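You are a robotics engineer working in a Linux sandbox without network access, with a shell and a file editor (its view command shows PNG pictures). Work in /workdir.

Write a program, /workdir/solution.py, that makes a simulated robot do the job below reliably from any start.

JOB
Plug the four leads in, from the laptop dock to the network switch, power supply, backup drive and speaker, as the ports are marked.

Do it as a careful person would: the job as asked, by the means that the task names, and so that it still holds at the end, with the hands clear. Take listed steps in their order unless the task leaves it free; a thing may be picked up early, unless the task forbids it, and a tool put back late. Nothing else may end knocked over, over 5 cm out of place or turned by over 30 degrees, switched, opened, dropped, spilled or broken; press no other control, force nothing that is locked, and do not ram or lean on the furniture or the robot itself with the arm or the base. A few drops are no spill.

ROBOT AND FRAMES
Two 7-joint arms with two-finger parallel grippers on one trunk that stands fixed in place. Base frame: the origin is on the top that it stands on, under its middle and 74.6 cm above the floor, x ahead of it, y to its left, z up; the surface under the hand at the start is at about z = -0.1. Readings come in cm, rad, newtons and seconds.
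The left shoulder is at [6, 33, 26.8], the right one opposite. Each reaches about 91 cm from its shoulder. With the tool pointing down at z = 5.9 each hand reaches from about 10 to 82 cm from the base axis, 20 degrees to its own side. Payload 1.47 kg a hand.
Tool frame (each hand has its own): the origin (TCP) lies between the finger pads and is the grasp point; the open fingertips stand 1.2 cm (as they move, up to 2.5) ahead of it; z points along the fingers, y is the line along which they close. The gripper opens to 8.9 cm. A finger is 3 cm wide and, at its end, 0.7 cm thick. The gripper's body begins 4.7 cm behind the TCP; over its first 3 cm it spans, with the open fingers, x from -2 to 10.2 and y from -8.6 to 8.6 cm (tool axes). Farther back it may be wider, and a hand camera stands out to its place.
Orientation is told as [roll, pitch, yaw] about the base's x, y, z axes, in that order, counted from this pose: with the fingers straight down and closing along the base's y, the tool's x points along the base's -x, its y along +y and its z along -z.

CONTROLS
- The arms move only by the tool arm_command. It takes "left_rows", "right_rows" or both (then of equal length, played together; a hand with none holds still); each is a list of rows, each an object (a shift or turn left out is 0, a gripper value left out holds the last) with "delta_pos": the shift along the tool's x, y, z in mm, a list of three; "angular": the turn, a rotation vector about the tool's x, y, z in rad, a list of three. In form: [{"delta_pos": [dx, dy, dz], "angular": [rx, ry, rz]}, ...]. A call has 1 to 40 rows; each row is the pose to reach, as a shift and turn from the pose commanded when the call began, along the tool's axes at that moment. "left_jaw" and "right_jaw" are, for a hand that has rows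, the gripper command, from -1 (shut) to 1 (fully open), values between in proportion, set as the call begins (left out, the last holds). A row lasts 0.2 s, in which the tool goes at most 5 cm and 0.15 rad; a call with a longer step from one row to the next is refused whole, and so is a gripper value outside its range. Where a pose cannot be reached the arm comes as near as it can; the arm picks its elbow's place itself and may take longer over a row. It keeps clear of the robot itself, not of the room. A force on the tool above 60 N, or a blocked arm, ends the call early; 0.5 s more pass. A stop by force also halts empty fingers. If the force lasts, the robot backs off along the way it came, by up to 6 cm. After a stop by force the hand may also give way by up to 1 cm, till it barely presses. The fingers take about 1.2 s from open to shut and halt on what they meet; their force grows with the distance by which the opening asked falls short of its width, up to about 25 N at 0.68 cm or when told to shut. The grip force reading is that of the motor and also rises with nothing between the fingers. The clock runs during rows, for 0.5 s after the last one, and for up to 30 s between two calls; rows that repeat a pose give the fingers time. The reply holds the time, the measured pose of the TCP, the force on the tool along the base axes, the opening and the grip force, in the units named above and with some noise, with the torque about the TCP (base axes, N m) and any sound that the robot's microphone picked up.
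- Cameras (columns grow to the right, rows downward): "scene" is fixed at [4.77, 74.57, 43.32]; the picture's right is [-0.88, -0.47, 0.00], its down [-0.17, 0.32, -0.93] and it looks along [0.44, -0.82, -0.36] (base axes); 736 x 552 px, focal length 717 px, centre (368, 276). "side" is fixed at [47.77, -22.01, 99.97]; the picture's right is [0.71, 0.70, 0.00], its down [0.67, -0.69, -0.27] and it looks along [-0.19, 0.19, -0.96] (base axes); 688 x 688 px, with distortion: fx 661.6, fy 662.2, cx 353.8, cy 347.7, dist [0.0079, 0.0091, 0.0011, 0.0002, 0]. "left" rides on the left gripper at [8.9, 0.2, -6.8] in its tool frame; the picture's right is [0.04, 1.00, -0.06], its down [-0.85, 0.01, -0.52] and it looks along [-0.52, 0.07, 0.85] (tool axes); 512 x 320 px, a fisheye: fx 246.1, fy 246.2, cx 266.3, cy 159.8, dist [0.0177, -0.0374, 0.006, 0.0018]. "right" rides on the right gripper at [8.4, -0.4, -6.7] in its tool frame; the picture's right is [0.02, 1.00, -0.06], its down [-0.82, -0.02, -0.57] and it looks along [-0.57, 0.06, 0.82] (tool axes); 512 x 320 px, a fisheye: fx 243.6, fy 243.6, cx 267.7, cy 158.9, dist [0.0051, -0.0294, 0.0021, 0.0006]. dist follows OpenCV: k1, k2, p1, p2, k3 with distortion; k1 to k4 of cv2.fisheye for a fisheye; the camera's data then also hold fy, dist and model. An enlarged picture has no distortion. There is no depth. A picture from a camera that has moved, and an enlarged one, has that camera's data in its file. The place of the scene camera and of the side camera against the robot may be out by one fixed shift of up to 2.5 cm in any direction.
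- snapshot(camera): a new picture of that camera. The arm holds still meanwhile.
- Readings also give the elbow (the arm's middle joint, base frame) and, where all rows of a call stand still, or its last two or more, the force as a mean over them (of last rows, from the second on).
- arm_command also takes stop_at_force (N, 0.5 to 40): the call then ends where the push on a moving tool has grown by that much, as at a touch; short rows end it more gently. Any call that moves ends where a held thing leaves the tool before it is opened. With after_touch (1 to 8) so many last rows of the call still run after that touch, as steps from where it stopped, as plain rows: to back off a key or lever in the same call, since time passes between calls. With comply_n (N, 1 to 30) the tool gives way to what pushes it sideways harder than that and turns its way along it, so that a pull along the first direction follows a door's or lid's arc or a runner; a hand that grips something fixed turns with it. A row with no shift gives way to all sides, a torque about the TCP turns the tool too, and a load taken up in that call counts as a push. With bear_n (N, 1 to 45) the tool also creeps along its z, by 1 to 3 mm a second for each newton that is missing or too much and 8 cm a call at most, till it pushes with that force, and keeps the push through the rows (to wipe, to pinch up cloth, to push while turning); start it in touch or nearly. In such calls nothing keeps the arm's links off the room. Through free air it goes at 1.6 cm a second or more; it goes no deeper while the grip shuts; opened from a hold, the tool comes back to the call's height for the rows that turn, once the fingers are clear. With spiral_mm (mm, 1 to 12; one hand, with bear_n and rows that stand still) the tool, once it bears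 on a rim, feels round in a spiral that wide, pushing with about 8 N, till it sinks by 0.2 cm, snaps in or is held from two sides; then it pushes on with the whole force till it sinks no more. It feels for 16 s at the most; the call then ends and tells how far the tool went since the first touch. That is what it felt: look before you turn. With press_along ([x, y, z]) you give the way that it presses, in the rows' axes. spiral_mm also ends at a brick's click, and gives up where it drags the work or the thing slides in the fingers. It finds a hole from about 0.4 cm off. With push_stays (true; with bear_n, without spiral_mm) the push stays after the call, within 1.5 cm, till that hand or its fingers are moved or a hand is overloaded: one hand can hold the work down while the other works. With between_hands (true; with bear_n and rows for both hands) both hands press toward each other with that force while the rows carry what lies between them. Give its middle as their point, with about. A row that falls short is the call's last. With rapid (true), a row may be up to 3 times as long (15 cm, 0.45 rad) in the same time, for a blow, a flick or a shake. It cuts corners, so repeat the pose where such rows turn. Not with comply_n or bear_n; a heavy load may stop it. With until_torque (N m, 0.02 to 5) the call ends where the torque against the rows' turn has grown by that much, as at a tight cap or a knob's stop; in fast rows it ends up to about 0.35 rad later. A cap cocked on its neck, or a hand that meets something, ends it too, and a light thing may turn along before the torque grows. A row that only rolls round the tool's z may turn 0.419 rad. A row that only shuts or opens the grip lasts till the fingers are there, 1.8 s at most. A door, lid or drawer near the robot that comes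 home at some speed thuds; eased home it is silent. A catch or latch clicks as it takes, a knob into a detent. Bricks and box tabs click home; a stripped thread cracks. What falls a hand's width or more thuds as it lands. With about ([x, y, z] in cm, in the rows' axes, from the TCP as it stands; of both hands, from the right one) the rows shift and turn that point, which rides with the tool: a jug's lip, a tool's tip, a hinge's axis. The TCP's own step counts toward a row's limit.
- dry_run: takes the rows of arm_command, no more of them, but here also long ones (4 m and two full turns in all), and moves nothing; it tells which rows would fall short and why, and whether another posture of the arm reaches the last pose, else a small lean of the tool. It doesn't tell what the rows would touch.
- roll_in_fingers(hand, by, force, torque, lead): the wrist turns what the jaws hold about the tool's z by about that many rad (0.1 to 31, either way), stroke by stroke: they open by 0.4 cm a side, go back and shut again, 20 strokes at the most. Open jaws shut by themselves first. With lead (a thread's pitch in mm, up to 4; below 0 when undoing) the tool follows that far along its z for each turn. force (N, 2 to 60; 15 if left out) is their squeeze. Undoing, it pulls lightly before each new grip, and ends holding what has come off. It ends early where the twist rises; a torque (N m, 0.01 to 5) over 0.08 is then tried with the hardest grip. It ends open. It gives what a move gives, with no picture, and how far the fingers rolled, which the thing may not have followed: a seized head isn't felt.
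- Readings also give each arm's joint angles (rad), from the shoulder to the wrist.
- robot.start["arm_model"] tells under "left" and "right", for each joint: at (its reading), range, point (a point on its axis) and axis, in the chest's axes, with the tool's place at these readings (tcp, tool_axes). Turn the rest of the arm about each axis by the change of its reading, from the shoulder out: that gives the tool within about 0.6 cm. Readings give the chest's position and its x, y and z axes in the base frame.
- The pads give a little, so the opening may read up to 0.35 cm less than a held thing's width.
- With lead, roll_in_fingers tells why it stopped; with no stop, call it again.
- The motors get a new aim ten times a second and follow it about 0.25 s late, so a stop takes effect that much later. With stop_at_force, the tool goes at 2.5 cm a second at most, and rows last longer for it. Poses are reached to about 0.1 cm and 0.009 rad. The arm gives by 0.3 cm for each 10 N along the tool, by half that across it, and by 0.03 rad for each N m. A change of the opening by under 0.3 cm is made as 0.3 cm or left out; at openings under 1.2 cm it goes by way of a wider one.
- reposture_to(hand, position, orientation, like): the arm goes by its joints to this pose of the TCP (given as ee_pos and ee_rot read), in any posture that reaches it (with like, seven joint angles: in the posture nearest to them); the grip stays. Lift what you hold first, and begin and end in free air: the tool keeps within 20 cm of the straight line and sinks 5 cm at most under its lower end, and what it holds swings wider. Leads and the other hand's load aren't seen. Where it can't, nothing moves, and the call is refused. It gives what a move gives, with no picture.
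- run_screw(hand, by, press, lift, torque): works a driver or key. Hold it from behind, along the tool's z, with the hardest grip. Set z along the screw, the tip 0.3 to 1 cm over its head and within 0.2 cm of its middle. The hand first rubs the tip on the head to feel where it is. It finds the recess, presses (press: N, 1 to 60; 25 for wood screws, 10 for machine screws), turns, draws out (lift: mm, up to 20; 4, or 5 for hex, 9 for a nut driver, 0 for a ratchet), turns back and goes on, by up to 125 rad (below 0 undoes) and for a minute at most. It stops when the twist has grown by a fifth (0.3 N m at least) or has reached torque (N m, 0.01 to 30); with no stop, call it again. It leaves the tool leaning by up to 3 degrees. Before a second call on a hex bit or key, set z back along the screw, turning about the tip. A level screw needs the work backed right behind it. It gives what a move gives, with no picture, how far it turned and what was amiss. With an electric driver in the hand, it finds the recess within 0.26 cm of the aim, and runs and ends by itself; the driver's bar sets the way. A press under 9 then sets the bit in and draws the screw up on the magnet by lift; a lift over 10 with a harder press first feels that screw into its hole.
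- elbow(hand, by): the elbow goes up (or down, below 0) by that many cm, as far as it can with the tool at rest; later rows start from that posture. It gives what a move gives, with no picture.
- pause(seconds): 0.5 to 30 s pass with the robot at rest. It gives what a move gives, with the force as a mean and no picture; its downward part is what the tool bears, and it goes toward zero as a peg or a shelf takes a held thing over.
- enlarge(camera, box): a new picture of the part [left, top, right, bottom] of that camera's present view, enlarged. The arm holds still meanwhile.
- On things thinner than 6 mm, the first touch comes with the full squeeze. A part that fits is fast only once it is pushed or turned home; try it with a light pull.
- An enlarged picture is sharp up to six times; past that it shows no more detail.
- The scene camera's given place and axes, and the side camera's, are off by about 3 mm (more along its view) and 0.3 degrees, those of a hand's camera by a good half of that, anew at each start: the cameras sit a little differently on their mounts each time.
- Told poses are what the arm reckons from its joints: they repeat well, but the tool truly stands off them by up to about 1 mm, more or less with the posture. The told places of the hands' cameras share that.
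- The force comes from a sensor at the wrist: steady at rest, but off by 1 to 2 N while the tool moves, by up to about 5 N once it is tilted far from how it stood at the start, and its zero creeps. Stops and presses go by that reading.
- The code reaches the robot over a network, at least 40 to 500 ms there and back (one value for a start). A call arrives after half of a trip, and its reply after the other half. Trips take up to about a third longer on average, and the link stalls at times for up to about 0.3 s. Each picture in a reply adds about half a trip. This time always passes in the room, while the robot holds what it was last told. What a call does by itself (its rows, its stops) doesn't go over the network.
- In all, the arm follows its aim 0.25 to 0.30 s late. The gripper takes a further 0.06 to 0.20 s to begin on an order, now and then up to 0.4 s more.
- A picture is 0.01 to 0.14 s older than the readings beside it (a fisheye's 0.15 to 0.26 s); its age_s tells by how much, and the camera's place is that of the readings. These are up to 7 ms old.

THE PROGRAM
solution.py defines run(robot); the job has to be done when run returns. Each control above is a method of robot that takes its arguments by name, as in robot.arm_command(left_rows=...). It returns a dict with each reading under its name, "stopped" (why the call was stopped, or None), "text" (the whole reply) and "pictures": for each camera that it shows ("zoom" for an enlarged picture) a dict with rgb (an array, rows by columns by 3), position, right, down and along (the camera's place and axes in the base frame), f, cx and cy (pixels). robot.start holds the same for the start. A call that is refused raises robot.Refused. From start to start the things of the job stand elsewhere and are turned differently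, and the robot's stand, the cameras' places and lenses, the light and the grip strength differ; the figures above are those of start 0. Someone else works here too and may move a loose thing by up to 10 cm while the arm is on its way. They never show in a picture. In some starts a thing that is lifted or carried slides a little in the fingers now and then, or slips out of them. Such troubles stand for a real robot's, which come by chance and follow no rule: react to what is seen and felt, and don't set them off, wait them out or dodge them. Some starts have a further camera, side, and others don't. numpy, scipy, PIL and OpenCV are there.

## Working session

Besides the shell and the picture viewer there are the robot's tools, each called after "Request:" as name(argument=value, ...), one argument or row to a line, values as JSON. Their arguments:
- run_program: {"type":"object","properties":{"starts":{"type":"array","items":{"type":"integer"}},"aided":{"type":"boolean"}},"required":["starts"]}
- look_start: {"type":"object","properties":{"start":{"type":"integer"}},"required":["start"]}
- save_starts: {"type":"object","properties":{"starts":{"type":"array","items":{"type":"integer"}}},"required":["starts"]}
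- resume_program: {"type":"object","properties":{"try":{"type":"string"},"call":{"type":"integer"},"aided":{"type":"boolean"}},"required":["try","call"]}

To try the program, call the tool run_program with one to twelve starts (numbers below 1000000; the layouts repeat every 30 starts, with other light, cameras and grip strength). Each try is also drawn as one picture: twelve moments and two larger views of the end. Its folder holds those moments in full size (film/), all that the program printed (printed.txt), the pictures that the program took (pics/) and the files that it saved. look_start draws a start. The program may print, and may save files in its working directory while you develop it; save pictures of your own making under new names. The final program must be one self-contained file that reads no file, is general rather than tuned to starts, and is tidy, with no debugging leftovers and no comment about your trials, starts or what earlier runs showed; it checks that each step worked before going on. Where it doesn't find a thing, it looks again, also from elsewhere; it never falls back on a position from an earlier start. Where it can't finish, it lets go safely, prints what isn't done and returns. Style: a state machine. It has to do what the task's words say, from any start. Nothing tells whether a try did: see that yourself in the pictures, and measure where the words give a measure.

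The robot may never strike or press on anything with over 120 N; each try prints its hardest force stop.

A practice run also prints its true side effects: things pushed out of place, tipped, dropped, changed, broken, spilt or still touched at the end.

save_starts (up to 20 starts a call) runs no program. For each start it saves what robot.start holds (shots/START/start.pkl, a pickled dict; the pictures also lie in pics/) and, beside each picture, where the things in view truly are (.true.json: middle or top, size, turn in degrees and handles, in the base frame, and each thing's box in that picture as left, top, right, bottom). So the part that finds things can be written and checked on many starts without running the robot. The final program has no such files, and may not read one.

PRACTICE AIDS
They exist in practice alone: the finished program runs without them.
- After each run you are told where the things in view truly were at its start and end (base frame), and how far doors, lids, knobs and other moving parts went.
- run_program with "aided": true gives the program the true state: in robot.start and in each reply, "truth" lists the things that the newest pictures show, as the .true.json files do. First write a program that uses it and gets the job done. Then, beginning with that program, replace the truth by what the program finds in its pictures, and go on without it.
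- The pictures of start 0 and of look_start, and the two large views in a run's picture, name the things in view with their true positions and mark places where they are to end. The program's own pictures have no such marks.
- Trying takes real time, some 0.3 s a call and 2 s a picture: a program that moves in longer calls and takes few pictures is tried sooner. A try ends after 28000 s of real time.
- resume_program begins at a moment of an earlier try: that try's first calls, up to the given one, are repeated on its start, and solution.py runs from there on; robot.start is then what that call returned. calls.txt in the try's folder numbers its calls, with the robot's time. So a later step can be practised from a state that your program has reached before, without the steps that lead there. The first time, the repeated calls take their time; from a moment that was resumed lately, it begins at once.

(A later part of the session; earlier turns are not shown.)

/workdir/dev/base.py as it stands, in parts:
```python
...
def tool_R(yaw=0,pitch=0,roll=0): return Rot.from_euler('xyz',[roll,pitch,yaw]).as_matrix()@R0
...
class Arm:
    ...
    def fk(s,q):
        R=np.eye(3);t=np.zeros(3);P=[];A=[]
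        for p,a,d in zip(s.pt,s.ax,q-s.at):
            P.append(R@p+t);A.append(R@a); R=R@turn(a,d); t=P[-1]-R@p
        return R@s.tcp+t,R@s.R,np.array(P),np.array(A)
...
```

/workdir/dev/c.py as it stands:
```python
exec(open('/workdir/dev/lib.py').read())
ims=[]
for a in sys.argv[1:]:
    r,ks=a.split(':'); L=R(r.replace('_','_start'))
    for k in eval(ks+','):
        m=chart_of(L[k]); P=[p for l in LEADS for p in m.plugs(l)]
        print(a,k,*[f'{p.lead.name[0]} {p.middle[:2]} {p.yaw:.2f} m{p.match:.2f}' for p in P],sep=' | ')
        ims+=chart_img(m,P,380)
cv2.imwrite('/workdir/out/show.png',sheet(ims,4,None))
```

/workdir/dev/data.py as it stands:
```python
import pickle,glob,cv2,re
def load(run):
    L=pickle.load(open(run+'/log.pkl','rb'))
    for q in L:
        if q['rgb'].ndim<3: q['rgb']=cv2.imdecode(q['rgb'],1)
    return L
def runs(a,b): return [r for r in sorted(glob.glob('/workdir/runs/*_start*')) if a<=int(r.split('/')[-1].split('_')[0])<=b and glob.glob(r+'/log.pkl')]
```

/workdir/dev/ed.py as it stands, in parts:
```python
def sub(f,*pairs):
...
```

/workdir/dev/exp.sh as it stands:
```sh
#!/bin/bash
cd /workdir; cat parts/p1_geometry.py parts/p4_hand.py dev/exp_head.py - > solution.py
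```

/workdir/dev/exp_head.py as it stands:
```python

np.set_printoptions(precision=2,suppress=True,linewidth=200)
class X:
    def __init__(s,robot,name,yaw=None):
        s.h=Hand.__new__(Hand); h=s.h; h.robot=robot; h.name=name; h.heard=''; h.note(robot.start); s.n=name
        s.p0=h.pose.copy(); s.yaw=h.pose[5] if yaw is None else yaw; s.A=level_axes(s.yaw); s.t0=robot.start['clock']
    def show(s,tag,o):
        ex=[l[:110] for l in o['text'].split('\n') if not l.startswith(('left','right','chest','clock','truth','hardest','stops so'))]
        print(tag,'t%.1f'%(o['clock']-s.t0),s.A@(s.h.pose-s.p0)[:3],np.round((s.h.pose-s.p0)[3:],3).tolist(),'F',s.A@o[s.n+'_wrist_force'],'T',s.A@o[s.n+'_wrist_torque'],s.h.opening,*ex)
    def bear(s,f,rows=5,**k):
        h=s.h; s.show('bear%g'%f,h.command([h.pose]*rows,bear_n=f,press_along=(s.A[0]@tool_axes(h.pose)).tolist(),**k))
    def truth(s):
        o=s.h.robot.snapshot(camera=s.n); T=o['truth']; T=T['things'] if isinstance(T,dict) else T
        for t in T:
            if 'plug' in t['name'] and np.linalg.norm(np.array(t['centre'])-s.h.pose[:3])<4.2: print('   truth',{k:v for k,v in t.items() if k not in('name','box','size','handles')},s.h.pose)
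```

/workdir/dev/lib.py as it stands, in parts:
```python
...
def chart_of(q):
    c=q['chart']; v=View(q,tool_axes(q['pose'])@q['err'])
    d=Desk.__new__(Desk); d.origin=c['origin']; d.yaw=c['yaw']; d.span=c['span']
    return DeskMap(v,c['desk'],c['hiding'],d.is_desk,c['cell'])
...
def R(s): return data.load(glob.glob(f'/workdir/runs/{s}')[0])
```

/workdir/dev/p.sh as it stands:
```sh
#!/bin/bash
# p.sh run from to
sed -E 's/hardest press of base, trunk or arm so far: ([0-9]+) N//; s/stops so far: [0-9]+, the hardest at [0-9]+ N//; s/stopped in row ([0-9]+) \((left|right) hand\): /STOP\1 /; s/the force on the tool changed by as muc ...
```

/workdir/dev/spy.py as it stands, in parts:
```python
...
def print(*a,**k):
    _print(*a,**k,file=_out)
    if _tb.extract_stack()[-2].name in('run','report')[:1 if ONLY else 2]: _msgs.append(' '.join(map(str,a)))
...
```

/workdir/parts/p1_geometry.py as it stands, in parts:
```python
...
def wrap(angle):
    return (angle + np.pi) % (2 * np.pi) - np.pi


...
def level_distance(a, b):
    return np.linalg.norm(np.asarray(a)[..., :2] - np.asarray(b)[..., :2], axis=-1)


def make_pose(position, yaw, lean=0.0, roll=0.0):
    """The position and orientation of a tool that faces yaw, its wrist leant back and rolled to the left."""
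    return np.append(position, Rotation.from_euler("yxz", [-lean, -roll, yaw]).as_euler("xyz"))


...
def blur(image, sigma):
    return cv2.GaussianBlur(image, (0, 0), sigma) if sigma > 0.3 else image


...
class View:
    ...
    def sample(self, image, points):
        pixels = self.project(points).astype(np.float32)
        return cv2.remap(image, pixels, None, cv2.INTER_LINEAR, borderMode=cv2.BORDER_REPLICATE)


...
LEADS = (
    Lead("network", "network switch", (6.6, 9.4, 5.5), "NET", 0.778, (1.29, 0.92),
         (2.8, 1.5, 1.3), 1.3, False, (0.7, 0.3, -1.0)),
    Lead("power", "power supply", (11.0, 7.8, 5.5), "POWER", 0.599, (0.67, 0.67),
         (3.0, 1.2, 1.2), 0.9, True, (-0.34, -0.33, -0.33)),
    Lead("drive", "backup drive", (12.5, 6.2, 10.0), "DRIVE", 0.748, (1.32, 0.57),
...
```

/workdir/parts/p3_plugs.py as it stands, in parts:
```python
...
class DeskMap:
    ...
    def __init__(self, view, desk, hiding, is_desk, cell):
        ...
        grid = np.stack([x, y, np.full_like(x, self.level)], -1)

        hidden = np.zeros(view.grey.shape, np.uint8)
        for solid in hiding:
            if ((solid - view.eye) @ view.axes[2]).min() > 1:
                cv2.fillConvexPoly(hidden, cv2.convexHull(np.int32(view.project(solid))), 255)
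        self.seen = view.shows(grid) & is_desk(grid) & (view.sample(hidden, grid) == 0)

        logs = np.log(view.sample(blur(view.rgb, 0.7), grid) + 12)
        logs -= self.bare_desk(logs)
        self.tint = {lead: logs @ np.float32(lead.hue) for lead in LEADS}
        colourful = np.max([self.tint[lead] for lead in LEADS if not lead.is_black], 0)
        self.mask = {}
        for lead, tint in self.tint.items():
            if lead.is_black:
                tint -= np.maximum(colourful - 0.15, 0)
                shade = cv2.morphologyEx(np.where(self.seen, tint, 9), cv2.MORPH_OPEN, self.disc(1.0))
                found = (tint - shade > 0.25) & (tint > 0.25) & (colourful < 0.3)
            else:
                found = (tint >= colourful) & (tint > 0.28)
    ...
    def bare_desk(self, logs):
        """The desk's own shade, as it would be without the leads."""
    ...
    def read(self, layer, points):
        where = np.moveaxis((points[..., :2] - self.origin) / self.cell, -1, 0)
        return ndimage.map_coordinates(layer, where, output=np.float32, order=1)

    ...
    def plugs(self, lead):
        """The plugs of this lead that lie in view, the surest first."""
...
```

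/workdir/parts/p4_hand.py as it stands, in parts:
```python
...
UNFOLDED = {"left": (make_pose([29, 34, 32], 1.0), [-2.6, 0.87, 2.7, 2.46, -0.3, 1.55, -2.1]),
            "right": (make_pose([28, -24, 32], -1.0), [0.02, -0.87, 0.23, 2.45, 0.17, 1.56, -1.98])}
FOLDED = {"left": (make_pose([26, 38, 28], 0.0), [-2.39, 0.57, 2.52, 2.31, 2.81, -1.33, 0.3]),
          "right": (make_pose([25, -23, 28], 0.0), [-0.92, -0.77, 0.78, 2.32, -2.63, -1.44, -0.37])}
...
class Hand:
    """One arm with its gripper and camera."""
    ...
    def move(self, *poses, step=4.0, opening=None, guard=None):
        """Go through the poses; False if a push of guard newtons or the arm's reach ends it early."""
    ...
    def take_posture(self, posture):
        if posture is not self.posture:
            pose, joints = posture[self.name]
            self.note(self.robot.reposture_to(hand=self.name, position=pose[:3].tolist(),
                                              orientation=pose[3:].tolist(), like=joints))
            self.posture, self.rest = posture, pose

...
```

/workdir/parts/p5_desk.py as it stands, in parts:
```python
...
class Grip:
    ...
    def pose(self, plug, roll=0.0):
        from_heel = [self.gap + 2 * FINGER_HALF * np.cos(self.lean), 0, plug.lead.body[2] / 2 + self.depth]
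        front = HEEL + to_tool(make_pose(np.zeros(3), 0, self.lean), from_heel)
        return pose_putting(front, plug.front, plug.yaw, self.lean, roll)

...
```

View /workdir/out/show.png

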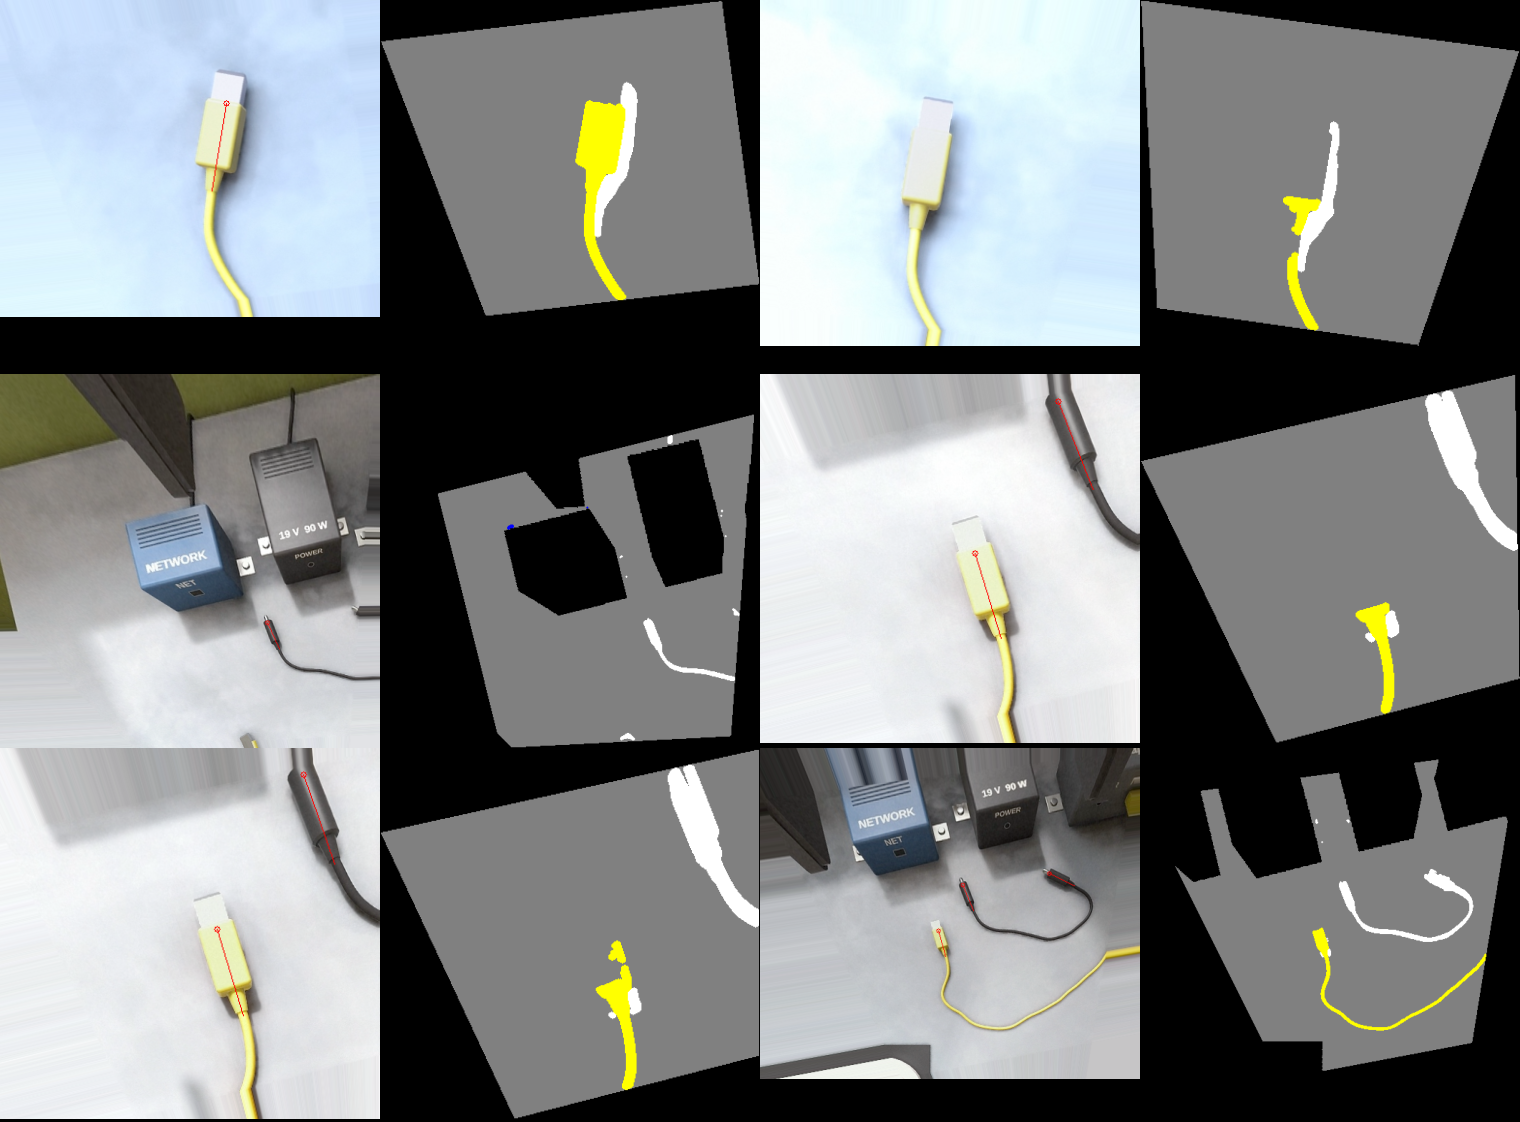

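```bash
cd /workdir && cat /tmp/t3.py; dev/p.sh 038_176 | grep -E "^==|^[a-z_]+:|pic \|.*\| |seat|clutter" | grep -v -E "take_stock|recover|check_below|carry|enter_port|push_home|gauge_port" | cut -c1-120 | tail -42; python dev/c.py 038_176:218,236
```

```text
exec(open('/workdir/dev/lib.py').read())
g=dict(globals()); exec(open('/tmp/p3_old.py').read(),g); new=DeskMap.bare_desk; old=g['DeskMap'].bare_desk
for r in sys.argv[1:]:
    L=R(r.replace('_','_start')); n=0; out=[]
    for k,q in enumerate(L[:80]):
        if 'chart' in q and not q['chart']['seat']:
            DeskMap.bare_desk=old; m0=chart_of(q); DeskMap.bare_desk=new; m=chart_of(q)
            for l in LEADS:
                DeskMap.bare_desk=old; A=m0.plugs(l); DeskMap.bare_desk=new; B=m.plugs(l); n+=len(A)
                same=lambda a,b:level_distance(a.middle,b.middle)<.25 and abs(wrap(a.yaw-b.yaw))<.15
                out+=[f'{k}+{l.name[0]}{b.match:.2f}' for b in B if not any(same(a,b) for a in A) and b.match>.62]+[f'{k}-{l.name[0]}{a.match:.2f}' for a in A if not any(same(a,b) for b in B) and a.match>.62]
    print(r,n,*out,flush=True)
== follow_cord call 540 t 920 pic 211 sound laptop dock
== free_plug call 547 t 930 pic 214 sound laptop dock
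== find_plug call 560 t 958 pic 215
 pic | 215 | s [30.48 11.27] 0.10 m0.82
 pic | 216 | s [30.49 11.28] 0.09 m0.78
== sight_plug call 566 t 965 pic 218 sound laptop dock
sight_plug: the sound plug is not where it was seen
== find_plug call 569 t 968 pic 219
 pic | 219 | s [30.49 11.27] 0.10 m0.82
 pic | 220 | s [30.53 11.29] 0.09 m0.78
 pic | 232 | s [30.47 11.24] 0.09 m0.64
 pic | 233 | s [30.48 11.23] 0.09 m0.62
== sight_plug call 614 t 1054 pic 236 sound laptop dock
sight_plug: the sound plug is not where it was seen
== find_plug call 617 t 1058 pic 237
 pic | 237 | s [30.48 11.26] 0.11 m0.82
 pic | 238 | s [30.51 11.27] 0.09 m0.77
 pic | 250 | s [30.45 11.24] 0.09 m0.64
 pic | 251 | s [30.49 11.25] 0.09 m0.62
== sight_plug call 662 t 1144 pic 254 sound laptop dock
 pic | 254 | s [30.55 11.24] 0.09 m0.77
 clutter 0.15
== pick call 664 t 1147 pic 255 sound laptop dock
== check_seat call 678 t 1184 pic 255 sound laptop dock
 seat sound -0.04
== check_seat call 680 t 1187 pic 256 sound speaker
 seat sound 0.0
== check_seat call 683 t 1193 pic 257 drive backup drive
 seat drive 0.0
== check_seat call 685 t 1196 pic 258 drive laptop dock
 seat drive -0.08
== check_seat call 688 t 1203 pic 259 sound laptop dock
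 seat sound 0.0
== check_seat call 690 t 1205 pic 260 network laptop dock
 seat network -0.12
== check_seat call 692 t 1207 pic 261 power laptop dock
 seat power 0.0
== check_seat call 694 t 1209 pic 262 power power supply
 seat power 0.0
== check_seat call 696 t 1211 pic 263 network network switch
 seat network None
== withdraw call 698 t 1214 pic 264 network network switch
038_176:218,236 | 218
038_176:218,236 | 236
```

View /workdir/out/show.png

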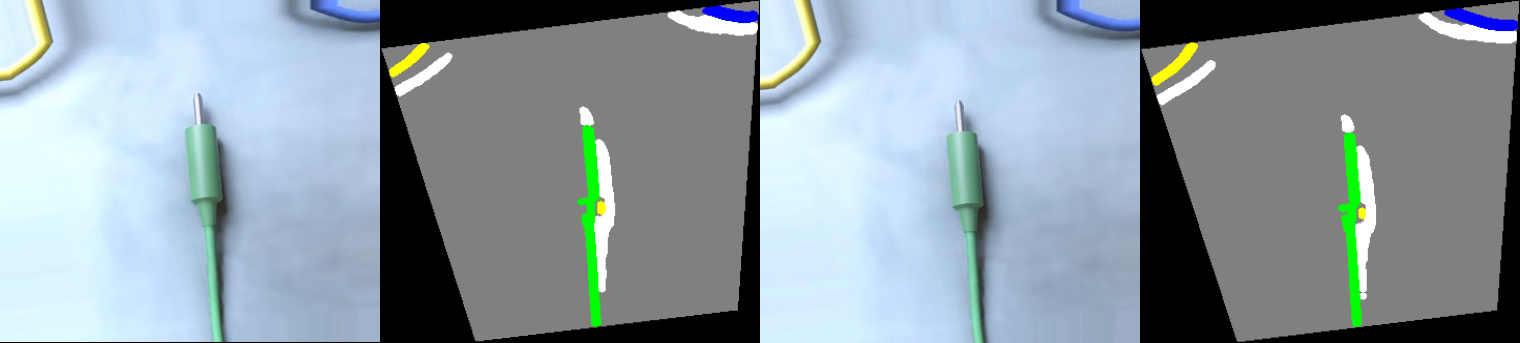

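```bash
cd /workdir && cp -r parts old/parts_038 && cat dev/ed.py && python - <<'E'
import sys; sys.path.insert(0,'dev')
from ed import sub
sub('parts/p3_plugs.py',
("""        logs = np.log(view.sample(blur(view.rgb, 0.7), grid) + 12)
        logs -= self.bare_desk(logs)
        self.tint = {lead: logs @ np.float32(lead.hue) for lead in LEADS}
""","""        colours = view.sample(blur(view.rgb, 0.7), grid)
        logs = np.log(colours + 12)
        logs -= self.bare_desk(logs)
        glare = np.clip(colours.min(2) / 85, 1, 2.4)        # by which white light pales a colour
        self.tint = {lead: logs @ np.float32(lead.hue) * (1 if lead.is_black else glare) for lead in LEADS}
"""))
E
cat > /tmp/t3.py <<'E'
exec(open('/workdir/dev/lib.py').read())
g=dict(globals()); exec(open('/workdir/old/parts_038/p3_plugs.py').read(),g); New=DeskMap; Old=g['DeskMap']
for r in sys.argv[2:]:
    L=R(r.replace('_','_start')); n=0; out=[]; dd=[]
    for k,q in enumerate(L[:int(sys.argv[1])]):
        if 'chart' in q and not q['chart']['seat']:
            DeskMap=Old; m0=chart_of(q); DeskMap=New; m=chart_of(q)
            for l in LEADS:
                A=m0.plugs(l); B=m.plugs(l); n+=len(A)
                same=lambda a,b:level_distance(a.middle,b.middle)<.25 and abs(wrap(a.yaw-b.yaw))<.15
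                dd+=[(b.match-a.match,level_distance(a.middle,b.middle)) for a in A for b in B if same(a,b) and a.match>.7 and m.cell<.05]
                out+=[f'{k}+{l.name[0]}{b.match:.2f}' for b in B if not any(same(a,b) for a in A) and b.match>.66]+[f'{k}-{l.name[0]}{a.match:.2f}' for a in A if not any(same(a,b) for b in B) and a.match>.66]
    dd=np.array(dd); print(r,n,dd.min(0)[:1],dd.mean(0),dd.max(0),*out,flush=True)
E
python dev/c.py 038_176:23,26,218,233 038_175:54,73 ; ls runs | tail -32 | tr '\n' ' '
```

```text
def sub(f,*pairs):
    f='/workdir/'+f; s=open(f).read()
    for a,b in pairs:
        if isinstance(a,tuple):
            i=s.index(a[0]); j=s.index(a[1],i) if a[1] else len(s); s=s[:i]+b+s[j:]
        else:
            assert a in s,a; s=s.replace(a,b)
    open(f,'w').write(s)
038_176:23,26,218,233 | 23 | n [29.39 51.12] -0.17 m0.86
038_176:23,26,218,233 | 26 | n [29.46 51.1 ] -0.18 m0.71
038_176:23,26,218,233 | 218 | s [30.56 11.27] 0.09 m0.79
038_176:23,26,218,233 | 233 | s [30.49 11.23] 0.09 m0.63
038_175:54,73 | 54 | n [28.68 24.73] 0.30 m0.82 | p [34.88 21.13] 0.38 m0.76
038_175:54,73 | 73 | n [28.69 24.72] 0.30 m0.85 | p [34.98 21.08] 0.34 m0.79
032_start136 032_start138 032_start139 032_start140 032_start143 032_start144 032_start145 032_start146 032_start147 032_start149 032_start172 033_start132 033_start172 034_start136 034_start138 034_start139 034_start140 034_start142 034_start172 035_start142 035_start172 036_start142 036_start172 037_start142 037_start172 038_start173 038_start174 038_start175 038_start176 038_start177 038_start179 038_start202 
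```

View /workdir/out/show.png

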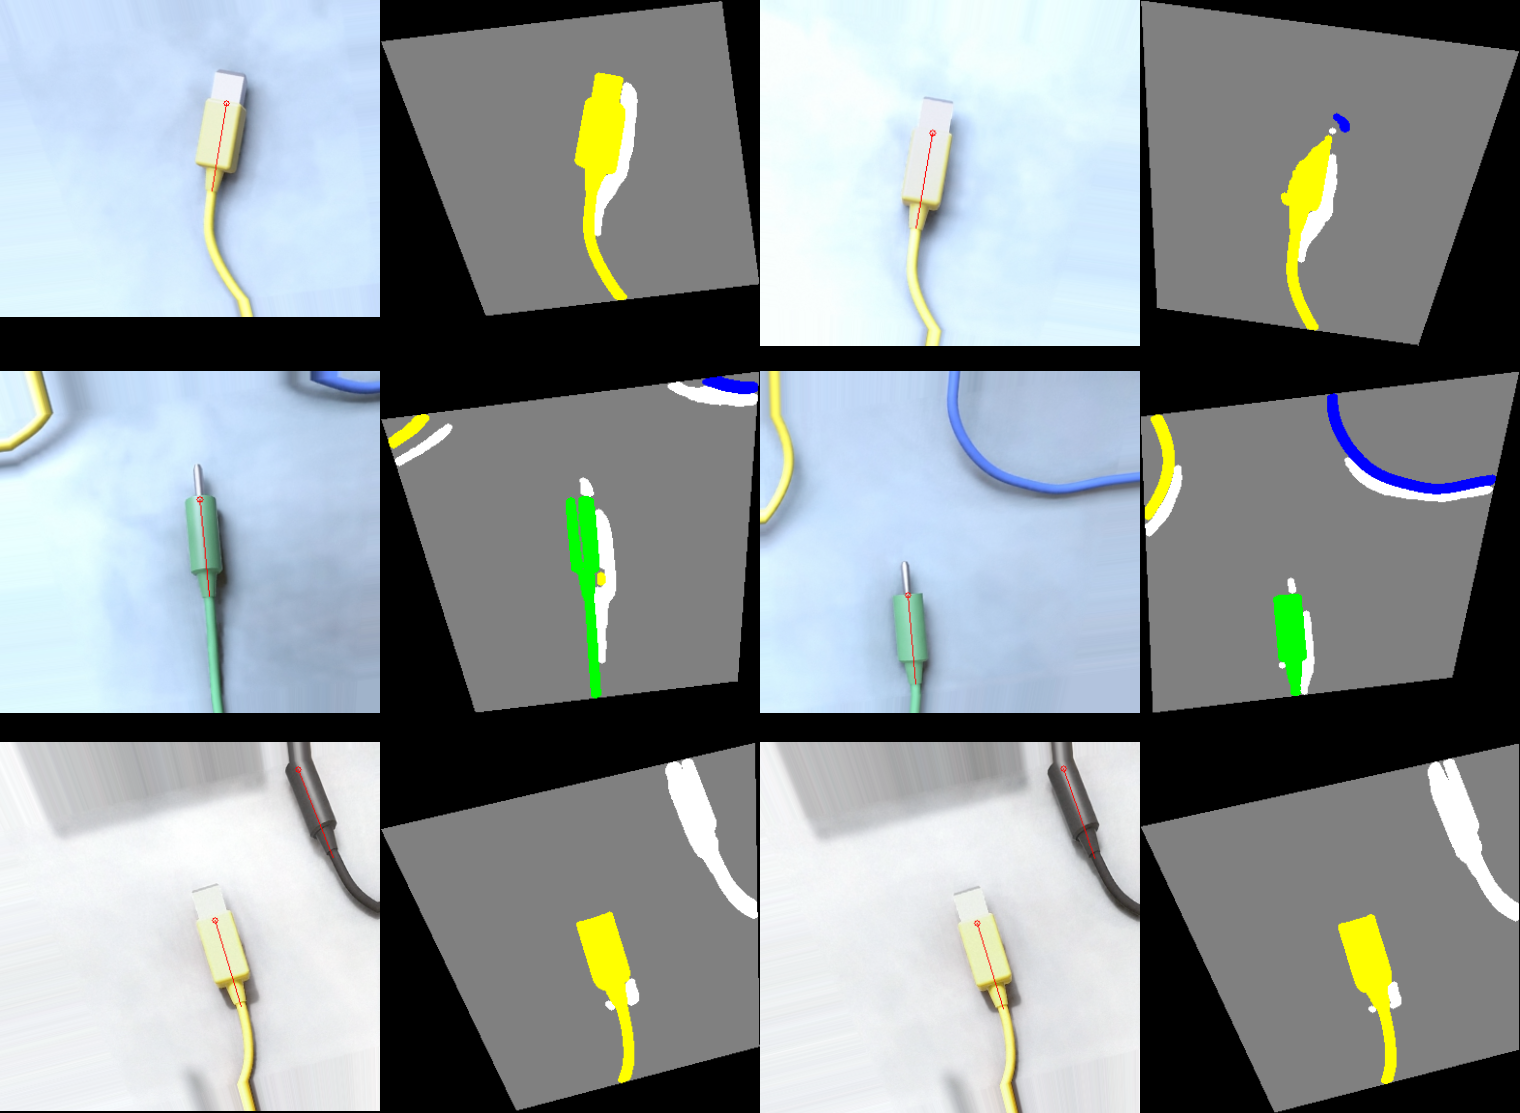

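```bash
cd /workdir && ls runs/*/log.pkl | tail -42 | sed 's/runs.//; s/.log.pkl//; s/start//' | tr '\n' ' '; export OMP_NUM_THREADS=1 OPENBLAS_NUM_THREADS=1; (nohup python /tmp/t3.py 70 038_173 038_174 038_175 038_176 038_177 038_202 037_172 037_142 > /tmp/r1.txt 2>&1 &) ; (nohup python /tmp/t3.py 70 034_136 034_138 034_139 034_140 033_132 $(ls -d runs/*start12[0156] runs/*start11[12] | sed 's/runs.//; s/start//') > /tmp/r2.txt 2>&1 &) ; sleep 500; cat /tmp/r1.txt /tmp/r2.txt
```

```text
029_142 029_97 029_99 031_120 031_121 031_125 031_126 031_132 031_172 032_132 032_136 032_138 032_139 032_140 032_143 032_144 032_145 032_146 032_147 032_149 032_172 033_132 033_172 034_136 034_138 034_139 034_140 034_142 034_172 035_142 035_172 036_142 036_172 037_142 037_172 038_173 038_174 038_175 038_176 038_177 038_179 038_202 038_173 103 [0.] [0.04 0.01] [0.14 0.01] 37+n0.79 58+n0.78 62+n0.67
038_174 89 [-0.] [0.01 0.01] [0.04 0.06] 41+p0.70 52+p0.69 54+p0.68 54-p0.67
038_175 120 [-0.] [0.04 0.03] [0.09 0.1 ] 46+n0.78 69+n0.85
034_136 85 [-0.01] [0.02 0.01] [0.08 0.07] 16+s0.79 22+s0.85 48+s0.70 50+s0.70
034_138 51 [-0.01] [0.01 0.01] [0.07 0.03]
034_139 41 [-0.] [0.01 0.01] [0.08 0.08]
034_140 66 [-0.] [0.01 0.01] [0.02 0.05]
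```

```bash
cd /workdir && dev/p.sh 038_175 1 100 | cut -c1-210 | grep -v "^ pic"; grep "^ *5[0-4] [rl]" runs/038_start175/trace.txt
```

```text
== get_ready call 0 t 0 pic 0
 1 l [29.02 34.03 32.06] [-0. 0. 1.] [-0.1 0.2 0.1] 8.88 
 2 r [ 28.01 -23.99 31.96] [-0. 0. -1.] [ 0.4 0.3 -0.3] 8.88 E-32 J2.4,1.6
 3 l [26.02 37.96 27.98] [-0. 0. -0.] [ 0.2 0. -0.1] 8.88 
 4 l [26.04 37.97 27.97] [-0. 0. -0.] [ 0.2 -0.1 -0.3] 8.88 
 7 r [ 24.97 -23.01 28. ] [ 0. -0. 0.] [ 0.3 -0.1 -0.2] 8.88 E-18 J2.3,-1.4
 8 r [ 25. -23. 28.] [ 0. -0. 0.] [ 0.2 0.1 -0.3] 8.88 E-18 J2.3,-1.4
 cam [array([-0.08, 0.16, -0.08]), array([-0.12, -0.14, 0.4 ])]
== read_ports call 10 t 20 pic 4
 11 l [25.94 38.03 28.08] [-0. 0. 0.01] [0.3 0. 0. ] 8.88 
 12 r [38. -6.99 19.39] [-0. -0.14 0. ] [-0.1 -0.1 -0.5] 8.88 E-11 J1.9,-1.2
 16 r [ 45.4 -24.1 19.58] [ 0. -0.15 0. ] [ 0. 0. -0.5] 8.88 E-17 J2.0,-1.1
 20 r [ 24.97 -22.94 27.86] [ 0. -0.01 0. ] [ 0.3 -0.1 -0.1] 8.88 E-16 J2.3,-1.5
 21 l [36.26 12. 19.37] [ 0.01 -0.15 -0. ] [-0.1 0. 0.1] 8.88 
 desk -0.059383056613375285 0.24472112533695303 [46.98 -2.79 -0.06] [[ -0.06 0.03 0.03 0.16 -0.01 0.04 0.05 0.1 ]
 [ 2.17 33.09 6.55 18.83 -6.53 -18.98 -2.19 -33.41]
 [ 3. 3. 3. 3. 3. 3. 3. 3. ]
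 [ 0.98 0.96 0.96 0.84 0.96 0.97 0.95 0.79]]
== take_stock call 24 t 35 pic 13
== find_plug call 24 t 35 pic 13
 25 l [35.47 7.22 21.61] [ 0.01 -0.11 0.1 ] [ 0.1 -0.1 0. ] 8.88 
== gauge_port call 27 t 39 pic 15 network laptop dock
 28 l [33.85 11.97 22.65] [ 0.01 -0.09 0.09] [-0.1 -0.3 0.6] 8.88 
 30 r [37.68 -8.35 17.2 ] [ 0. -0.11 0.16] [ 0.1 -0.3 -0.6] 8.88 E-11 J2.0,-1.2
 gauge ('network', array([0.02, 2.15, 3.03]), 0.99)
== check_below call 31 t 45 pic 16 network laptop dock
== sight_plug call 32 t 45 pic 17 network laptop dock
 33 r [40.03 -7.48 11.29] [-0. 0. 0.66] [ 0.3 -0.1 -0.2] 8.88 E-11 J1.8,-1.2
 clutter 0.11
== pick call 34 t 49 pic 18 network laptop dock
 35 r [ 36.01 -10.2 6.1 ] [ 0. -0.01 0.65] [ 0.3 0. -0.1] 2.47 E-11 J2.1,-1.0
 36 r [ 36.01 -10.19 6.12] [ 0. -0.01 0.65] [ 0.3 0. -0.1] 2.47 E-11 J2.1,-1.0
 37 r [ 36.06 -10.25 3.12] [-0. 0. 0.65] [0.4 0.3 0. ] 2.47 g7.0 E-10 J2.1,-0.9
 38 r [ 36.05 -10.22 2.54] [0. 0. 0.65] [ 0. -0.3 1.5] 2.47 g3.5 E-10 J2.1,-0.9 STOP9 touch
 39 r [ 36.05 -10.22 2.55] [-0. 0. 0.65] [ 0.3 -0.1 0.7] 2.47 E-10 J2.1,-0.9
 40 r [ 36.05 -10.22 2.55] [-0. 0. 0.65] [0.3 0.2 0.3] 1.49 E-10 J2.1,-0.9
 touch [0.12]
== carry call 40 t 62 pic 18 network laptop dock
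 41 r [-2.12 -0.03 0.05] [0. 0. 0.24] [ 0.22 0.05 -0.2 ] 1.49 g8 E-7 J1.6,-1.2
 42 r [-2.12 -0.04 0.04] [0. 0. 0.24] [ 0.17 -0.15 -0.4 ] 1.49 E-7 J1.6,-1.2
== enter_port call 42 t 72 pic 18 network laptop dock
 43 r [-0.85 0.02 -0.07] [0. 0. 0.24] [ 0.9 -0.95 -0.4 ] 1.49 g3.5 E-7 J1.5,-1.3 STOP15 touch
 44 r [-0.31 -0.02 -0.02] [-0. 0.01 0.24] [-7.54 -1.31 0.8 ] 1.49 b10.0 E-8 J1.5,-1.3
== push_home call 44 t 77 pic 18 network laptop dock
 45 r [ 0.28 0.02 -0.02] [-0. 0.02 0.24] [-16.56 -2.77 2.8 ] 1.49 b18.0 E-8 J1.4,-1.2 heard: snap
 46 r [ 0.26 0.01 -0.05] [0. 0.01 0.24] [-0.48 -0.29 -0.5 ] 1.49 g3.5 E-8 J1.4,-1.2 STOP3 touch
 47 r [ 0.24 -0.04 0.06] [ 0. -0. 0.24] [ 0.36 -0.19 -0.2 ] 2.69 E-8 J1.4,-1.2
 48 r [ 0.28 -0.02 2.42] [ 0. -0. 0.24] [ 0.34 -0.29 -0.3 ] 2.69 E-9 J1.4,-1.3
== check_seat call 48 t 84 pic 18 network laptop dock
 49 r [45.32 -1. 8.2 ] [ 0. -0. 0.24] [ 0.5 0.2 -0.1] 8.88 E-9 J1.4,-1.3
 seat network 0.28
== regrip call 50 t 86 pic 19 network laptop dock
 dry right hand would fall short: row 1, 2 (row 1: the arm would meet the other arm; short by 4.5 cm and 0.122 rad; another posture of the arm reaches the last pose)
 52 r [45.32 -1.01 8.16] [ 0. -0. 0.24] [0.4 0.2 0. ] 8.88 E-9 J1.4,-1.3
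 dry left hand would fall short: row 1, 2 (row 1: the arm would meet the other arm; short by 20.0 cm and 0.157 rad; no clear posture reaches the last pose from here; it does w
regrip: the hand did not get round the network plug
== recover call 53 t 87 pic 19 network laptop dock
 54 l [33.85 11.94 22.61] [ 0.02 -0.09 0.09] [ 0.4 0.1 -0.2] 8.88 
== take_stock call 54 t 88 pic 19 network laptop dock
== find_plug call 54 t 88 pic 19
 55 l [33.54 12.59 22.81] [ 0.02 -0.09 0.09] [ 0.1 0. -0.2] 8.88 
 57 l [33.55 12.03 22.9 ] [ 0.02 -0.09 0.09] [ 0.1 0.1 -0.2] 8.88 
 59 l [34.15 13.31 23.16] [ 0.02 -0.09 0.1 ] [ 0. 0. -0.5] 8.88 
 61 l [38.31 8.7 24.44] [ 0.01 -0.12 0.15] [ 0.1 0.3 -0.4] 8.88 
 63 l [34.55 11.18 24.89] [ 0.01 -0.09 0.18] [ 0.2 -0.1 -0.2] 8.88 
 65 l [26.06 38. 28. ] [ 0. -0. 0.] [-0.2 0.1 -0.2] 8.88 
 66 r [27.49 0.59 26.02] [0. 0. 0.24] [ 0.3 0.2 -0.5] 8.88 E-13 J1.7,-1.5
 68 r [ 25.09 -22.98 28.09] [-0. 0. 0.] [0.1 0.2 0.1] 8.88 E-21 J2.3,-1.4
 69 l [46.39 31.83 15.61] [-0. 0.01 -1.33] [ 0.2 0.1 -0.1] 8.88 
 71 l [53.42 3.07 15.64] [ 0. 0. -1.33] [-0.3 -0.1 0.1] 8.88 
 73 l [45.9 30.73 18.21] [-0. -0. 0.24] [ 0. -0.1 -0.2] 8.88 
 75 l [50.77 -0.03 18.27] [-0. -0.14 0.25] [0.4 0. 0. ] 8.88 
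 77 l [42. 14.2 26.36] [ 0. -0.01 0.24] [ 0.3 0. -0.1] 8.88 
 79 l [42.3 13.43 26.24] [ 0. -0. 0.24] [-0.1 0.1 -0.1] 8.88 
 81 l [30.38 35.01 25.94] [ 0. -0. 0.24] [ 0.3 -0.1 -0.3] 8.88 
 83 l [26.12 38.05 27.98] [0. 0. 0.] [ 0.3 0. -0.1] 8.88 
 84 r [ 41.95 -10.1 25.69] [0. 0. 0.24] [-0.1 0. -0.1] 8.88 E-16 J1.5,-1.4
== follow_cord call 85 t 131 pic 33 network network switch
 86 r [40.08 -2.39 22.72] [0. 0. 0.25] [ 0.3 0.1 -0.1] 8.88 E-13 J1.4,-1.4
 88 r [ 24.99 -22.95 28.06] [-0. 0. 0.] [ 0.2 0.2 -0.3] 8.88 E-22 J2.3,-1.3
    52 r [45.32 -1.01  8.16] [ 0.   -0.    0.24] [0.4 0.2 0. ] 8.88  E-9 J1.4,-1.3
    54 l [33.85 11.94 22.61] [ 0.02 -0.09  0.09] [ 0.4  0.1 -0.2] 8.88  
```

```bash
cd /workdir && cat > dev/parked.py <<'E'
import re,glob,sys,numpy as np
for f in sorted(glob.glob('/workdir/runs/*/trace.txt')):
    if f.split('/')[3][:3]<sys.argv[1]: continue
    last={}; bad=[]; prev=None; n=0
    for l in open(f):
        m=re.match(r'\s+(\d+) ([lr]) \[([^]]*)\]',l)
        if m and int(m[1])>10:
            h=m[2]; p=np.array(m[3].split(),float)
            if prev and prev!=h:
                n+=1
                if np.linalg.norm(last[prev]-{'l':[26,38,28],'r':[25,-23,28]}[prev])>2: bad.append((m[1],prev,last[prev].round(0).tolist()))
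            last[h]=p; prev=h
    if bad: print(f.split('/')[3],n,bad)
E
python dev/parked.py 025; cat /tmp/r1.txt /tmp/r2.txt; sed -n 20,30p runs/038_start175/calls.txt
```

```text
027_start77 30 [('453', 'r', [20.0, -40.0, 22.0]), ('462', 'l', [22.0, 15.0, 18.0])]
028_start94 8 [('285', 'l', [27.0, 30.0, 24.0]), ('308', 'l', [28.0, 27.0, 22.0])]
029_start99 8 [('358', 'r', [47.0, 7.0, 15.0])]
031_start126 12 [('30', 'l', [33.0, 10.0, 21.0])]
032_start145 7 [('30', 'l', [34.0, 12.0, 22.0])]
038_start173 14 [('31', 'l', [35.0, 13.0, 21.0]), ('53', 'r', [46.0, -2.0, 15.0]), ('83', 'l', [38.0, 18.0, 24.0]), ('113', 'l', [38.0, 19.0, 24.0]), ('148', 'l', [40.0, 21.0, 24.0])]
038_start175 19 [('30', 'l', [34.0, 12.0, 23.0]), ('54', 'r', [45.0, -1.0, 8.0])]
038_start179 3 [('21', 'r', [44.0, -18.0, 43.0])]
038_173 103 [0.] [0.04 0.01] [0.14 0.01] 37+n0.79 58+n0.78 62+n0.67
038_174 89 [-0.] [0.01 0.01] [0.04 0.06] 41+p0.70 52+p0.69 54+p0.68 54-p0.67
038_175 120 [-0.] [0.04 0.03] [0.09 0.1 ] 46+n0.78 69+n0.85
034_136 85 [-0.01] [0.02 0.01] [0.08 0.07] 16+s0.79 22+s0.85 48+s0.70 50+s0.70
034_138 51 [-0.01] [0.01 0.01] [0.07 0.03]
034_139 41 [-0.] [0.01 0.01] [0.08 0.08]
034_140 66 [-0.] [0.01 0.01] [0.02 0.05]
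033_132 71 [-0.] [0.   0.01] [0.02 0.06]
20 32.6 s arm_command
21 35.1 s arm_command
22 35.2 s enlarge
23 36.1 s enlarge
24 37.0 s enlarge
25 39.1 s arm_command
26 39.3 s enlarge
27 40.2 s enlarge
28 42.3 s arm_command
29 42.5 s dry_run
30 44.7 s arm_command
```

```bash
cd /workdir && sed -i "s/h.heard=''/h.heard=set(); h.posture=FOLDED/" dev/exp_head.py && dev/exp.sh <<'E'
def run(robot):
    x=X(robot,'left'); h=x.h
    n=h.note
    def note(o):
        n(o); print(h.pose,np.array(h.joints),h.elbow,[l[:260] for l in o['text'].split('\n') if not l.startswith(('left_','right_','chest','clock','truth','hardest','stops so'))]); return o
    h.note=note
    print(h.pose,np.array(h.joints),h.elbow)
    print(h.move(make_pose([35,2,24.5],.24)))
    print(h.move(FOLDED['left'][0]))
    print(h.move(FOLDED['left'][0]))
E
```

```text
(no output)
```

Request:
resume_program(
  try="038_start175",
  call=24,
)

```text
start 175: the program ran to its end; ended at 42 s after 3 calls; force stops 0; side effects: none; picture: runs/039_start175/film.png
truly, at the start (base frame, cm): network lead middle [19.9, 5.3, 0.1]; network plug middle [36.8, -9.7, 0.5], turned -52.0 degrees; network plug middle [19.4, 23.6, 0.5], turned -59.0 degrees; power lead middle [31.5, 10.5, 0.1]; power plug middle [37.6, 8.3, 0.4], turned -26.0 degrees; power plug middle [35.3, 21.2, 0.4], turned -69.0 degrees; drive lead middle [42.6, -24.2, 0.1]; drive plug middle [45.5, -19.3, 0.3], turned -83.0 degrees; drive plug middle [53.3, -25.3, 0.3], turned -62.0 degrees; sound lead middle [35.4, -21.2, 0.1]; sound plug middle [44.7, -6.7, 0.4], turned -87.0 degrees; sound plug middle [50.8, -36.9, 0.4], turned -88.0 degrees
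truly, at the end (base frame, cm): network lead middle [19.9, 5.3, 0.1]; network plug middle [36.8, -9.7, 0.5], turned -52.0 degrees; network plug middle [19.4, 23.6, 0.5], turned -59.0 degrees; power lead middle [31.5, 10.5, 0.1]; power plug middle [37.6, 8.3, 0.4], turned -26.0 degrees; power plug middle [35.3, 21.2, 0.4], turned -69.0 degrees; drive lead middle [42.6, -24.2, 0.1]; drive plug middle [45.5, -19.3, 0.3], turned -83.0 degrees; drive plug middle [53.3, -25.3, 0.3], turned -62.0 degrees; sound lead middle [35.4, -21.2, 0.1]; sound plug middle [44.7, -6.7, 0.4], turned -87.0 degrees; sound plug middle [50.8, -36.9, 0.4], turned -88.0 degrees
[36.28 12.02 19.38  0.01 -0.15 -0.  ] [-2.14 -0.1   2.8   2.01  3.06 -0.92  0.71] [11.7, 27.18, 55.4]
[35.73  8.62 21.18  0.01 -0.11  0.08] [-2.23 -0.18  2.96  1.86  3.08 -1.04  0.84] [13.1, 25.4, 54.69] ['left hand out of reach, approached as far as the arm can: row 2 (row 2: joint 3, 5 at its end (1 is at the shoulder); short by 3.7 cm and 0.105 rad)', "left joints allow a turn about the tool's z of: [3.84, -2.094]"]
False
[34.41 12.42 21.98  0.01 -0.1   0.07] [-2.23 -0.06  2.91  1.99  3.07 -1.03  0.79] [11.1, 28.39, 55.81] ['left hand out of reach, approached as far as the arm can: row 2 (row 2: joint 3, 5 at its end (1 is at the shoulder); short by 3.8 cm and 0.017 rad)', "left joints allow a turn about the tool's z of: [3.84, -2.269]"]
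False
[25.97 38.08 28.01 -0.   -0.    0.  ] [-2.12  0.72  2.42  2.33  2.68 -1.4   0.52] [0.49, 48.8, 51.41] ["left joints allow a turn about the tool's z of: [1.222, -3.142]"]
True
```

```bash
cd /workdir && cat > /tmp/b.py <<'E'
import sys,re,glob; sys.path.insert(0,'/workdir/dev')
from base import *
np.set_printoptions(precision=2,suppress=True,linewidth=200)
for s in range(30):
    d=pickle.load(open(f'/workdir/shots/{s}/start.pkl','rb')); print(s,np.array(d['left_joint angles']),end='\n' if s%2 else ' ')
def ik(A,p,yaw,q0):
    R=tool_R(yaw,0)
    def f(q):
        t,Q,P,_=A.fk(q); return np.r_[(t-p),cv2.Rodrigues(Q@R.T)[0].ravel()*20,(q[0]-q0[0])*5]
    q=least_squares(f,q0).x; return q,A.fk(q)[2][3]
A=Arm(d,'right')
for j in(-.5,-.9,-1.3): print(*ik(A,[28,-24,32],-1.,[j,-.87,.5,2.45,.4,1.56,-2.2]))
A=Arm(d,'left')
for j in(.54,1.): print(*ik(A,[29,34,32],1.,[j,-.87,-.44,2.46,-.3,1.55,-2.1]))
for j in(.75,1.,1.3): print(*ik(A,[26,38,28],0.,[j,-.57,-.62,2.31,2.81,-1.33,.3]))
E
python /tmp/b.py; grep -l "like" runs/*/solution.py | head -3; grep -h -i -m2 "refus\|posture" runs/*/printed.txt | cut -c1-220 | sort | uniq -c | sort -rn | head
```

```text
0 [ 0.83 -0.35 -0.2   2.12 -0.07  1.36 -2.48] 1 [ 0.76 -0.22 -0.09  1.87 -0.02  1.49 -2.46]
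2 [ 0.83 -0.2  -0.35  2.11 -0.07  1.23 -2.63] 3 [ 0.89 -0.3  -0.23  2.03 -0.07  1.41 -2.46]
4 [ 1.23 -0.56 -0.7   2.14 -0.35  1.45 -2.5 ] 5 [ 1.22 -0.6  -0.72  2.22 -0.38  1.41 -2.49]
6 [ 1.28 -0.39 -0.75  2.14 -0.27  1.3  -2.5 ] 7 [ 0.79 -0.63 -0.45  2.29 -0.26  1.45 -2.69]
8 [ 1.23 -0.55 -0.8   2.08 -0.39  1.48 -2.59] 9 [ 0.54 -0.3  -0.15  2.19 -0.05  1.25 -2.73]
10 [ 0.96 -0.46 -0.33  2.13 -0.14  1.45 -2.46] 11 [ 0.85 -0.26 -0.41  2.21 -0.11  1.18 -2.64]
12 [-1.17 -0.41  0.57  2.09  0.22  1.41  2.47] 13 [ 1.67 -0.67 -0.96  2.07 -0.54  1.51 -2.27]
14 [ 1.24 -0.56 -0.78  2.3  -0.4   1.29 -2.47] 15 [ 1.26 -0.43 -0.75  2.16 -0.29  1.32 -2.5 ]
16 [ 0.9  -0.56 -0.3   2.17 -0.16  1.51 -2.5 ] 17 [ 0.8  -0.24 -0.12  1.9  -0.03  1.48 -2.46]
18 [ 0.84 -0.49 -0.46  2.23 -0.21  1.37 -2.66] 19 [ 0.79 -0.5  -0.41  2.17 -0.19  1.44 -2.69]
20 [ 1.28 -0.37 -0.74  2.1  -0.26  1.33 -2.51] 21 [ 1.27 -0.4  -0.76  2.18 -0.29  1.27 -2.5 ]
22 [ 1.24 -0.52 -0.71  2.11 -0.33  1.44 -2.5 ] 23 [ 1.27 -0.4  -0.76  2.15 -0.28  1.3  -2.5 ]
24 [ 1.26 -0.44 -0.74  2.14 -0.3   1.35 -2.5 ] 25 [ 0.89 -0.31 -0.23  2.05 -0.07  1.4  -2.46]
26 [-1.09 -0.4   0.51  2.09  0.19  1.4   2.49] 27 [ 1.25 -0.51 -0.75  2.23 -0.35  1.31 -2.49]
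28 [ 0.88 -0.34 -0.24  2.09 -0.08  1.39 -2.47] 29 [ 1.2  -0.42 -0.81  2.2  -0.32  1.26 -2.61]
[-0.5  -1.03  0.5   2.42  0.42  1.68 -2.32] [-12.76 -19.89  45.83]
[-0.9  -1.25  0.61  2.38  0.61  1.88 -2.62] [ -8.06 -10.43  40.18]
[-1.3  -1.51  0.6   2.33  0.74  2.16 -2.93] [ 1.1  -4.28 32.94]
[ 0.54 -0.95 -0.34  2.45 -0.28  1.61 -1.82] [-11.03  45.27  47.9 ]
[ 1.   -1.13 -0.54  2.42 -0.49  1.77 -1.49] [-5.01 55.15 43.36]
[ 0.75 -0.57 -0.61  2.31  2.81 -1.33  0.3 ] [-0.95 43.63 53.72]
[ 1.   -0.7  -0.71  2.33  2.7  -1.39  0.5 ] [ 0.38 48.14 51.8 ]
[ 1.3  -0.91 -0.77  2.37  2.56 -1.53  0.79] [ 3.98 54.05 47.75]
runs/008_start0/solution.py
runs/009_start31/solution.py
runs/009_start32/solution.py
      1 {'stopped': None, 'text': 'left hand would fall short: row 1 (row 1: joint 1, 6 at its end (1 is at the shoulder); short by 52.1 cm and 0.0 rad; no clear posture reaches the last pose from here)', 'left hand would fall s
      1 DRY [48.9, -30.1, 2.5] {'stopped': None, 'text': 'right hand would fall short: row 1 (row 1: joint 7 at its end (1 is at the shoulder); short by 1.0 cm and 0.052 rad; another posture of the arm reaches the last pose)', '
      1 DRY [20, -26, 2.5] {'stopped': None, 'text': 'right hand would fall short: row 1 (row 1: joint 2, 4 at its end (1 is at the shoulder); short by 2.3 cm and 0.0 rad; another posture of the arm reaches the last pose)', 'rig
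      1    dry right hand would fall short: row 1, 2, 3, 4 (row 1: the arm would meet the other arm; short by 28.2 cm and 0.96 rad; another posture of the arm reaches the last pose)
      1    dry right hand would fall short: row 1, 2, 3, 4 (row 1: the arm would meet the other arm; short by 27.2 cm and 0.052 rad; another posture of the arm reaches the last pose)
      1    dry right hand would fall short: row 1, 2, 3, 4 (row 1: the arm would meet the other arm; short by 20.4 cm and 0.14 rad; no clear posture reaches the last pose from here; it 
      1    dry right hand would fall short: row 1, 2 (row 1: joint 4 at its end (1 is at the shoulder); short by 0.9 cm and 0.017 rad; another posture of the arm reaches the last pose)
      1    dry left hand would fall short: row 3, 4 (row 3: joint 1 at its end (1 is at the shoulder); short by 6.5 cm and 0.401 rad; another posture of the arm reaches the last pose)
      1    dry left hand would fall short: row 3, 4 (row 3: joint 1 at its end (1 is at the shoulder); short by 4.0 cm and 0.07 rad; another posture of the arm reaches the last pose)
      1    dry left hand would fall short: row 1, 2, 3, 4 (row 1: the arm is stretched; short by 10.6 cm and 0.052 rad; another posture of the arm reaches the last pose)
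```

```bash
cd /workdir && dev/exp.sh <<'E'
UNFOLDED['left']=(UNFOLDED['left'][0],[0.54,-0.95,-0.34,2.45,-0.28,1.61,-1.82])
FOLDED['left']=(FOLDED['left'][0],[1.0,-0.7,-0.71,2.33,2.7,-1.39,0.5])
UNFOLDED['right']=(UNFOLDED['right'][0],[-0.5,-1.03,0.5,2.42,0.42,1.68,-2.32])
def spy(h):
    n=h.note
    def note(o):
        n(o); print(h.name[0],o['clock'],h.pose[[0,1,2,5]],np.array(h.joints),h.elbow,*[l[:160] for l in o['text'].split('\n') if not l.startswith(('left_','right_','chest','clock','truth','hardest','stops so','left joints','right joints'))]); return o
    h.note=note; return h
def run(robot):
    H=[spy(Hand(robot,n)) for n in('left','right')]
    H[1].note(robot.elbow(hand='right',by=10))
    for P in(UNFOLDED,FOLDED):
        for h in H:
            try: h.take_posture(P)
            except robot.Refused as e: print(h.name,e)
    h=H[0]
    for p in (make_pose([36.3,12,19.5],0,.15),make_pose([35,2,24.5],.24),make_pose([50,0,20],-.2),h.rest): h.move(p)
E
```

```text
(no output)
```

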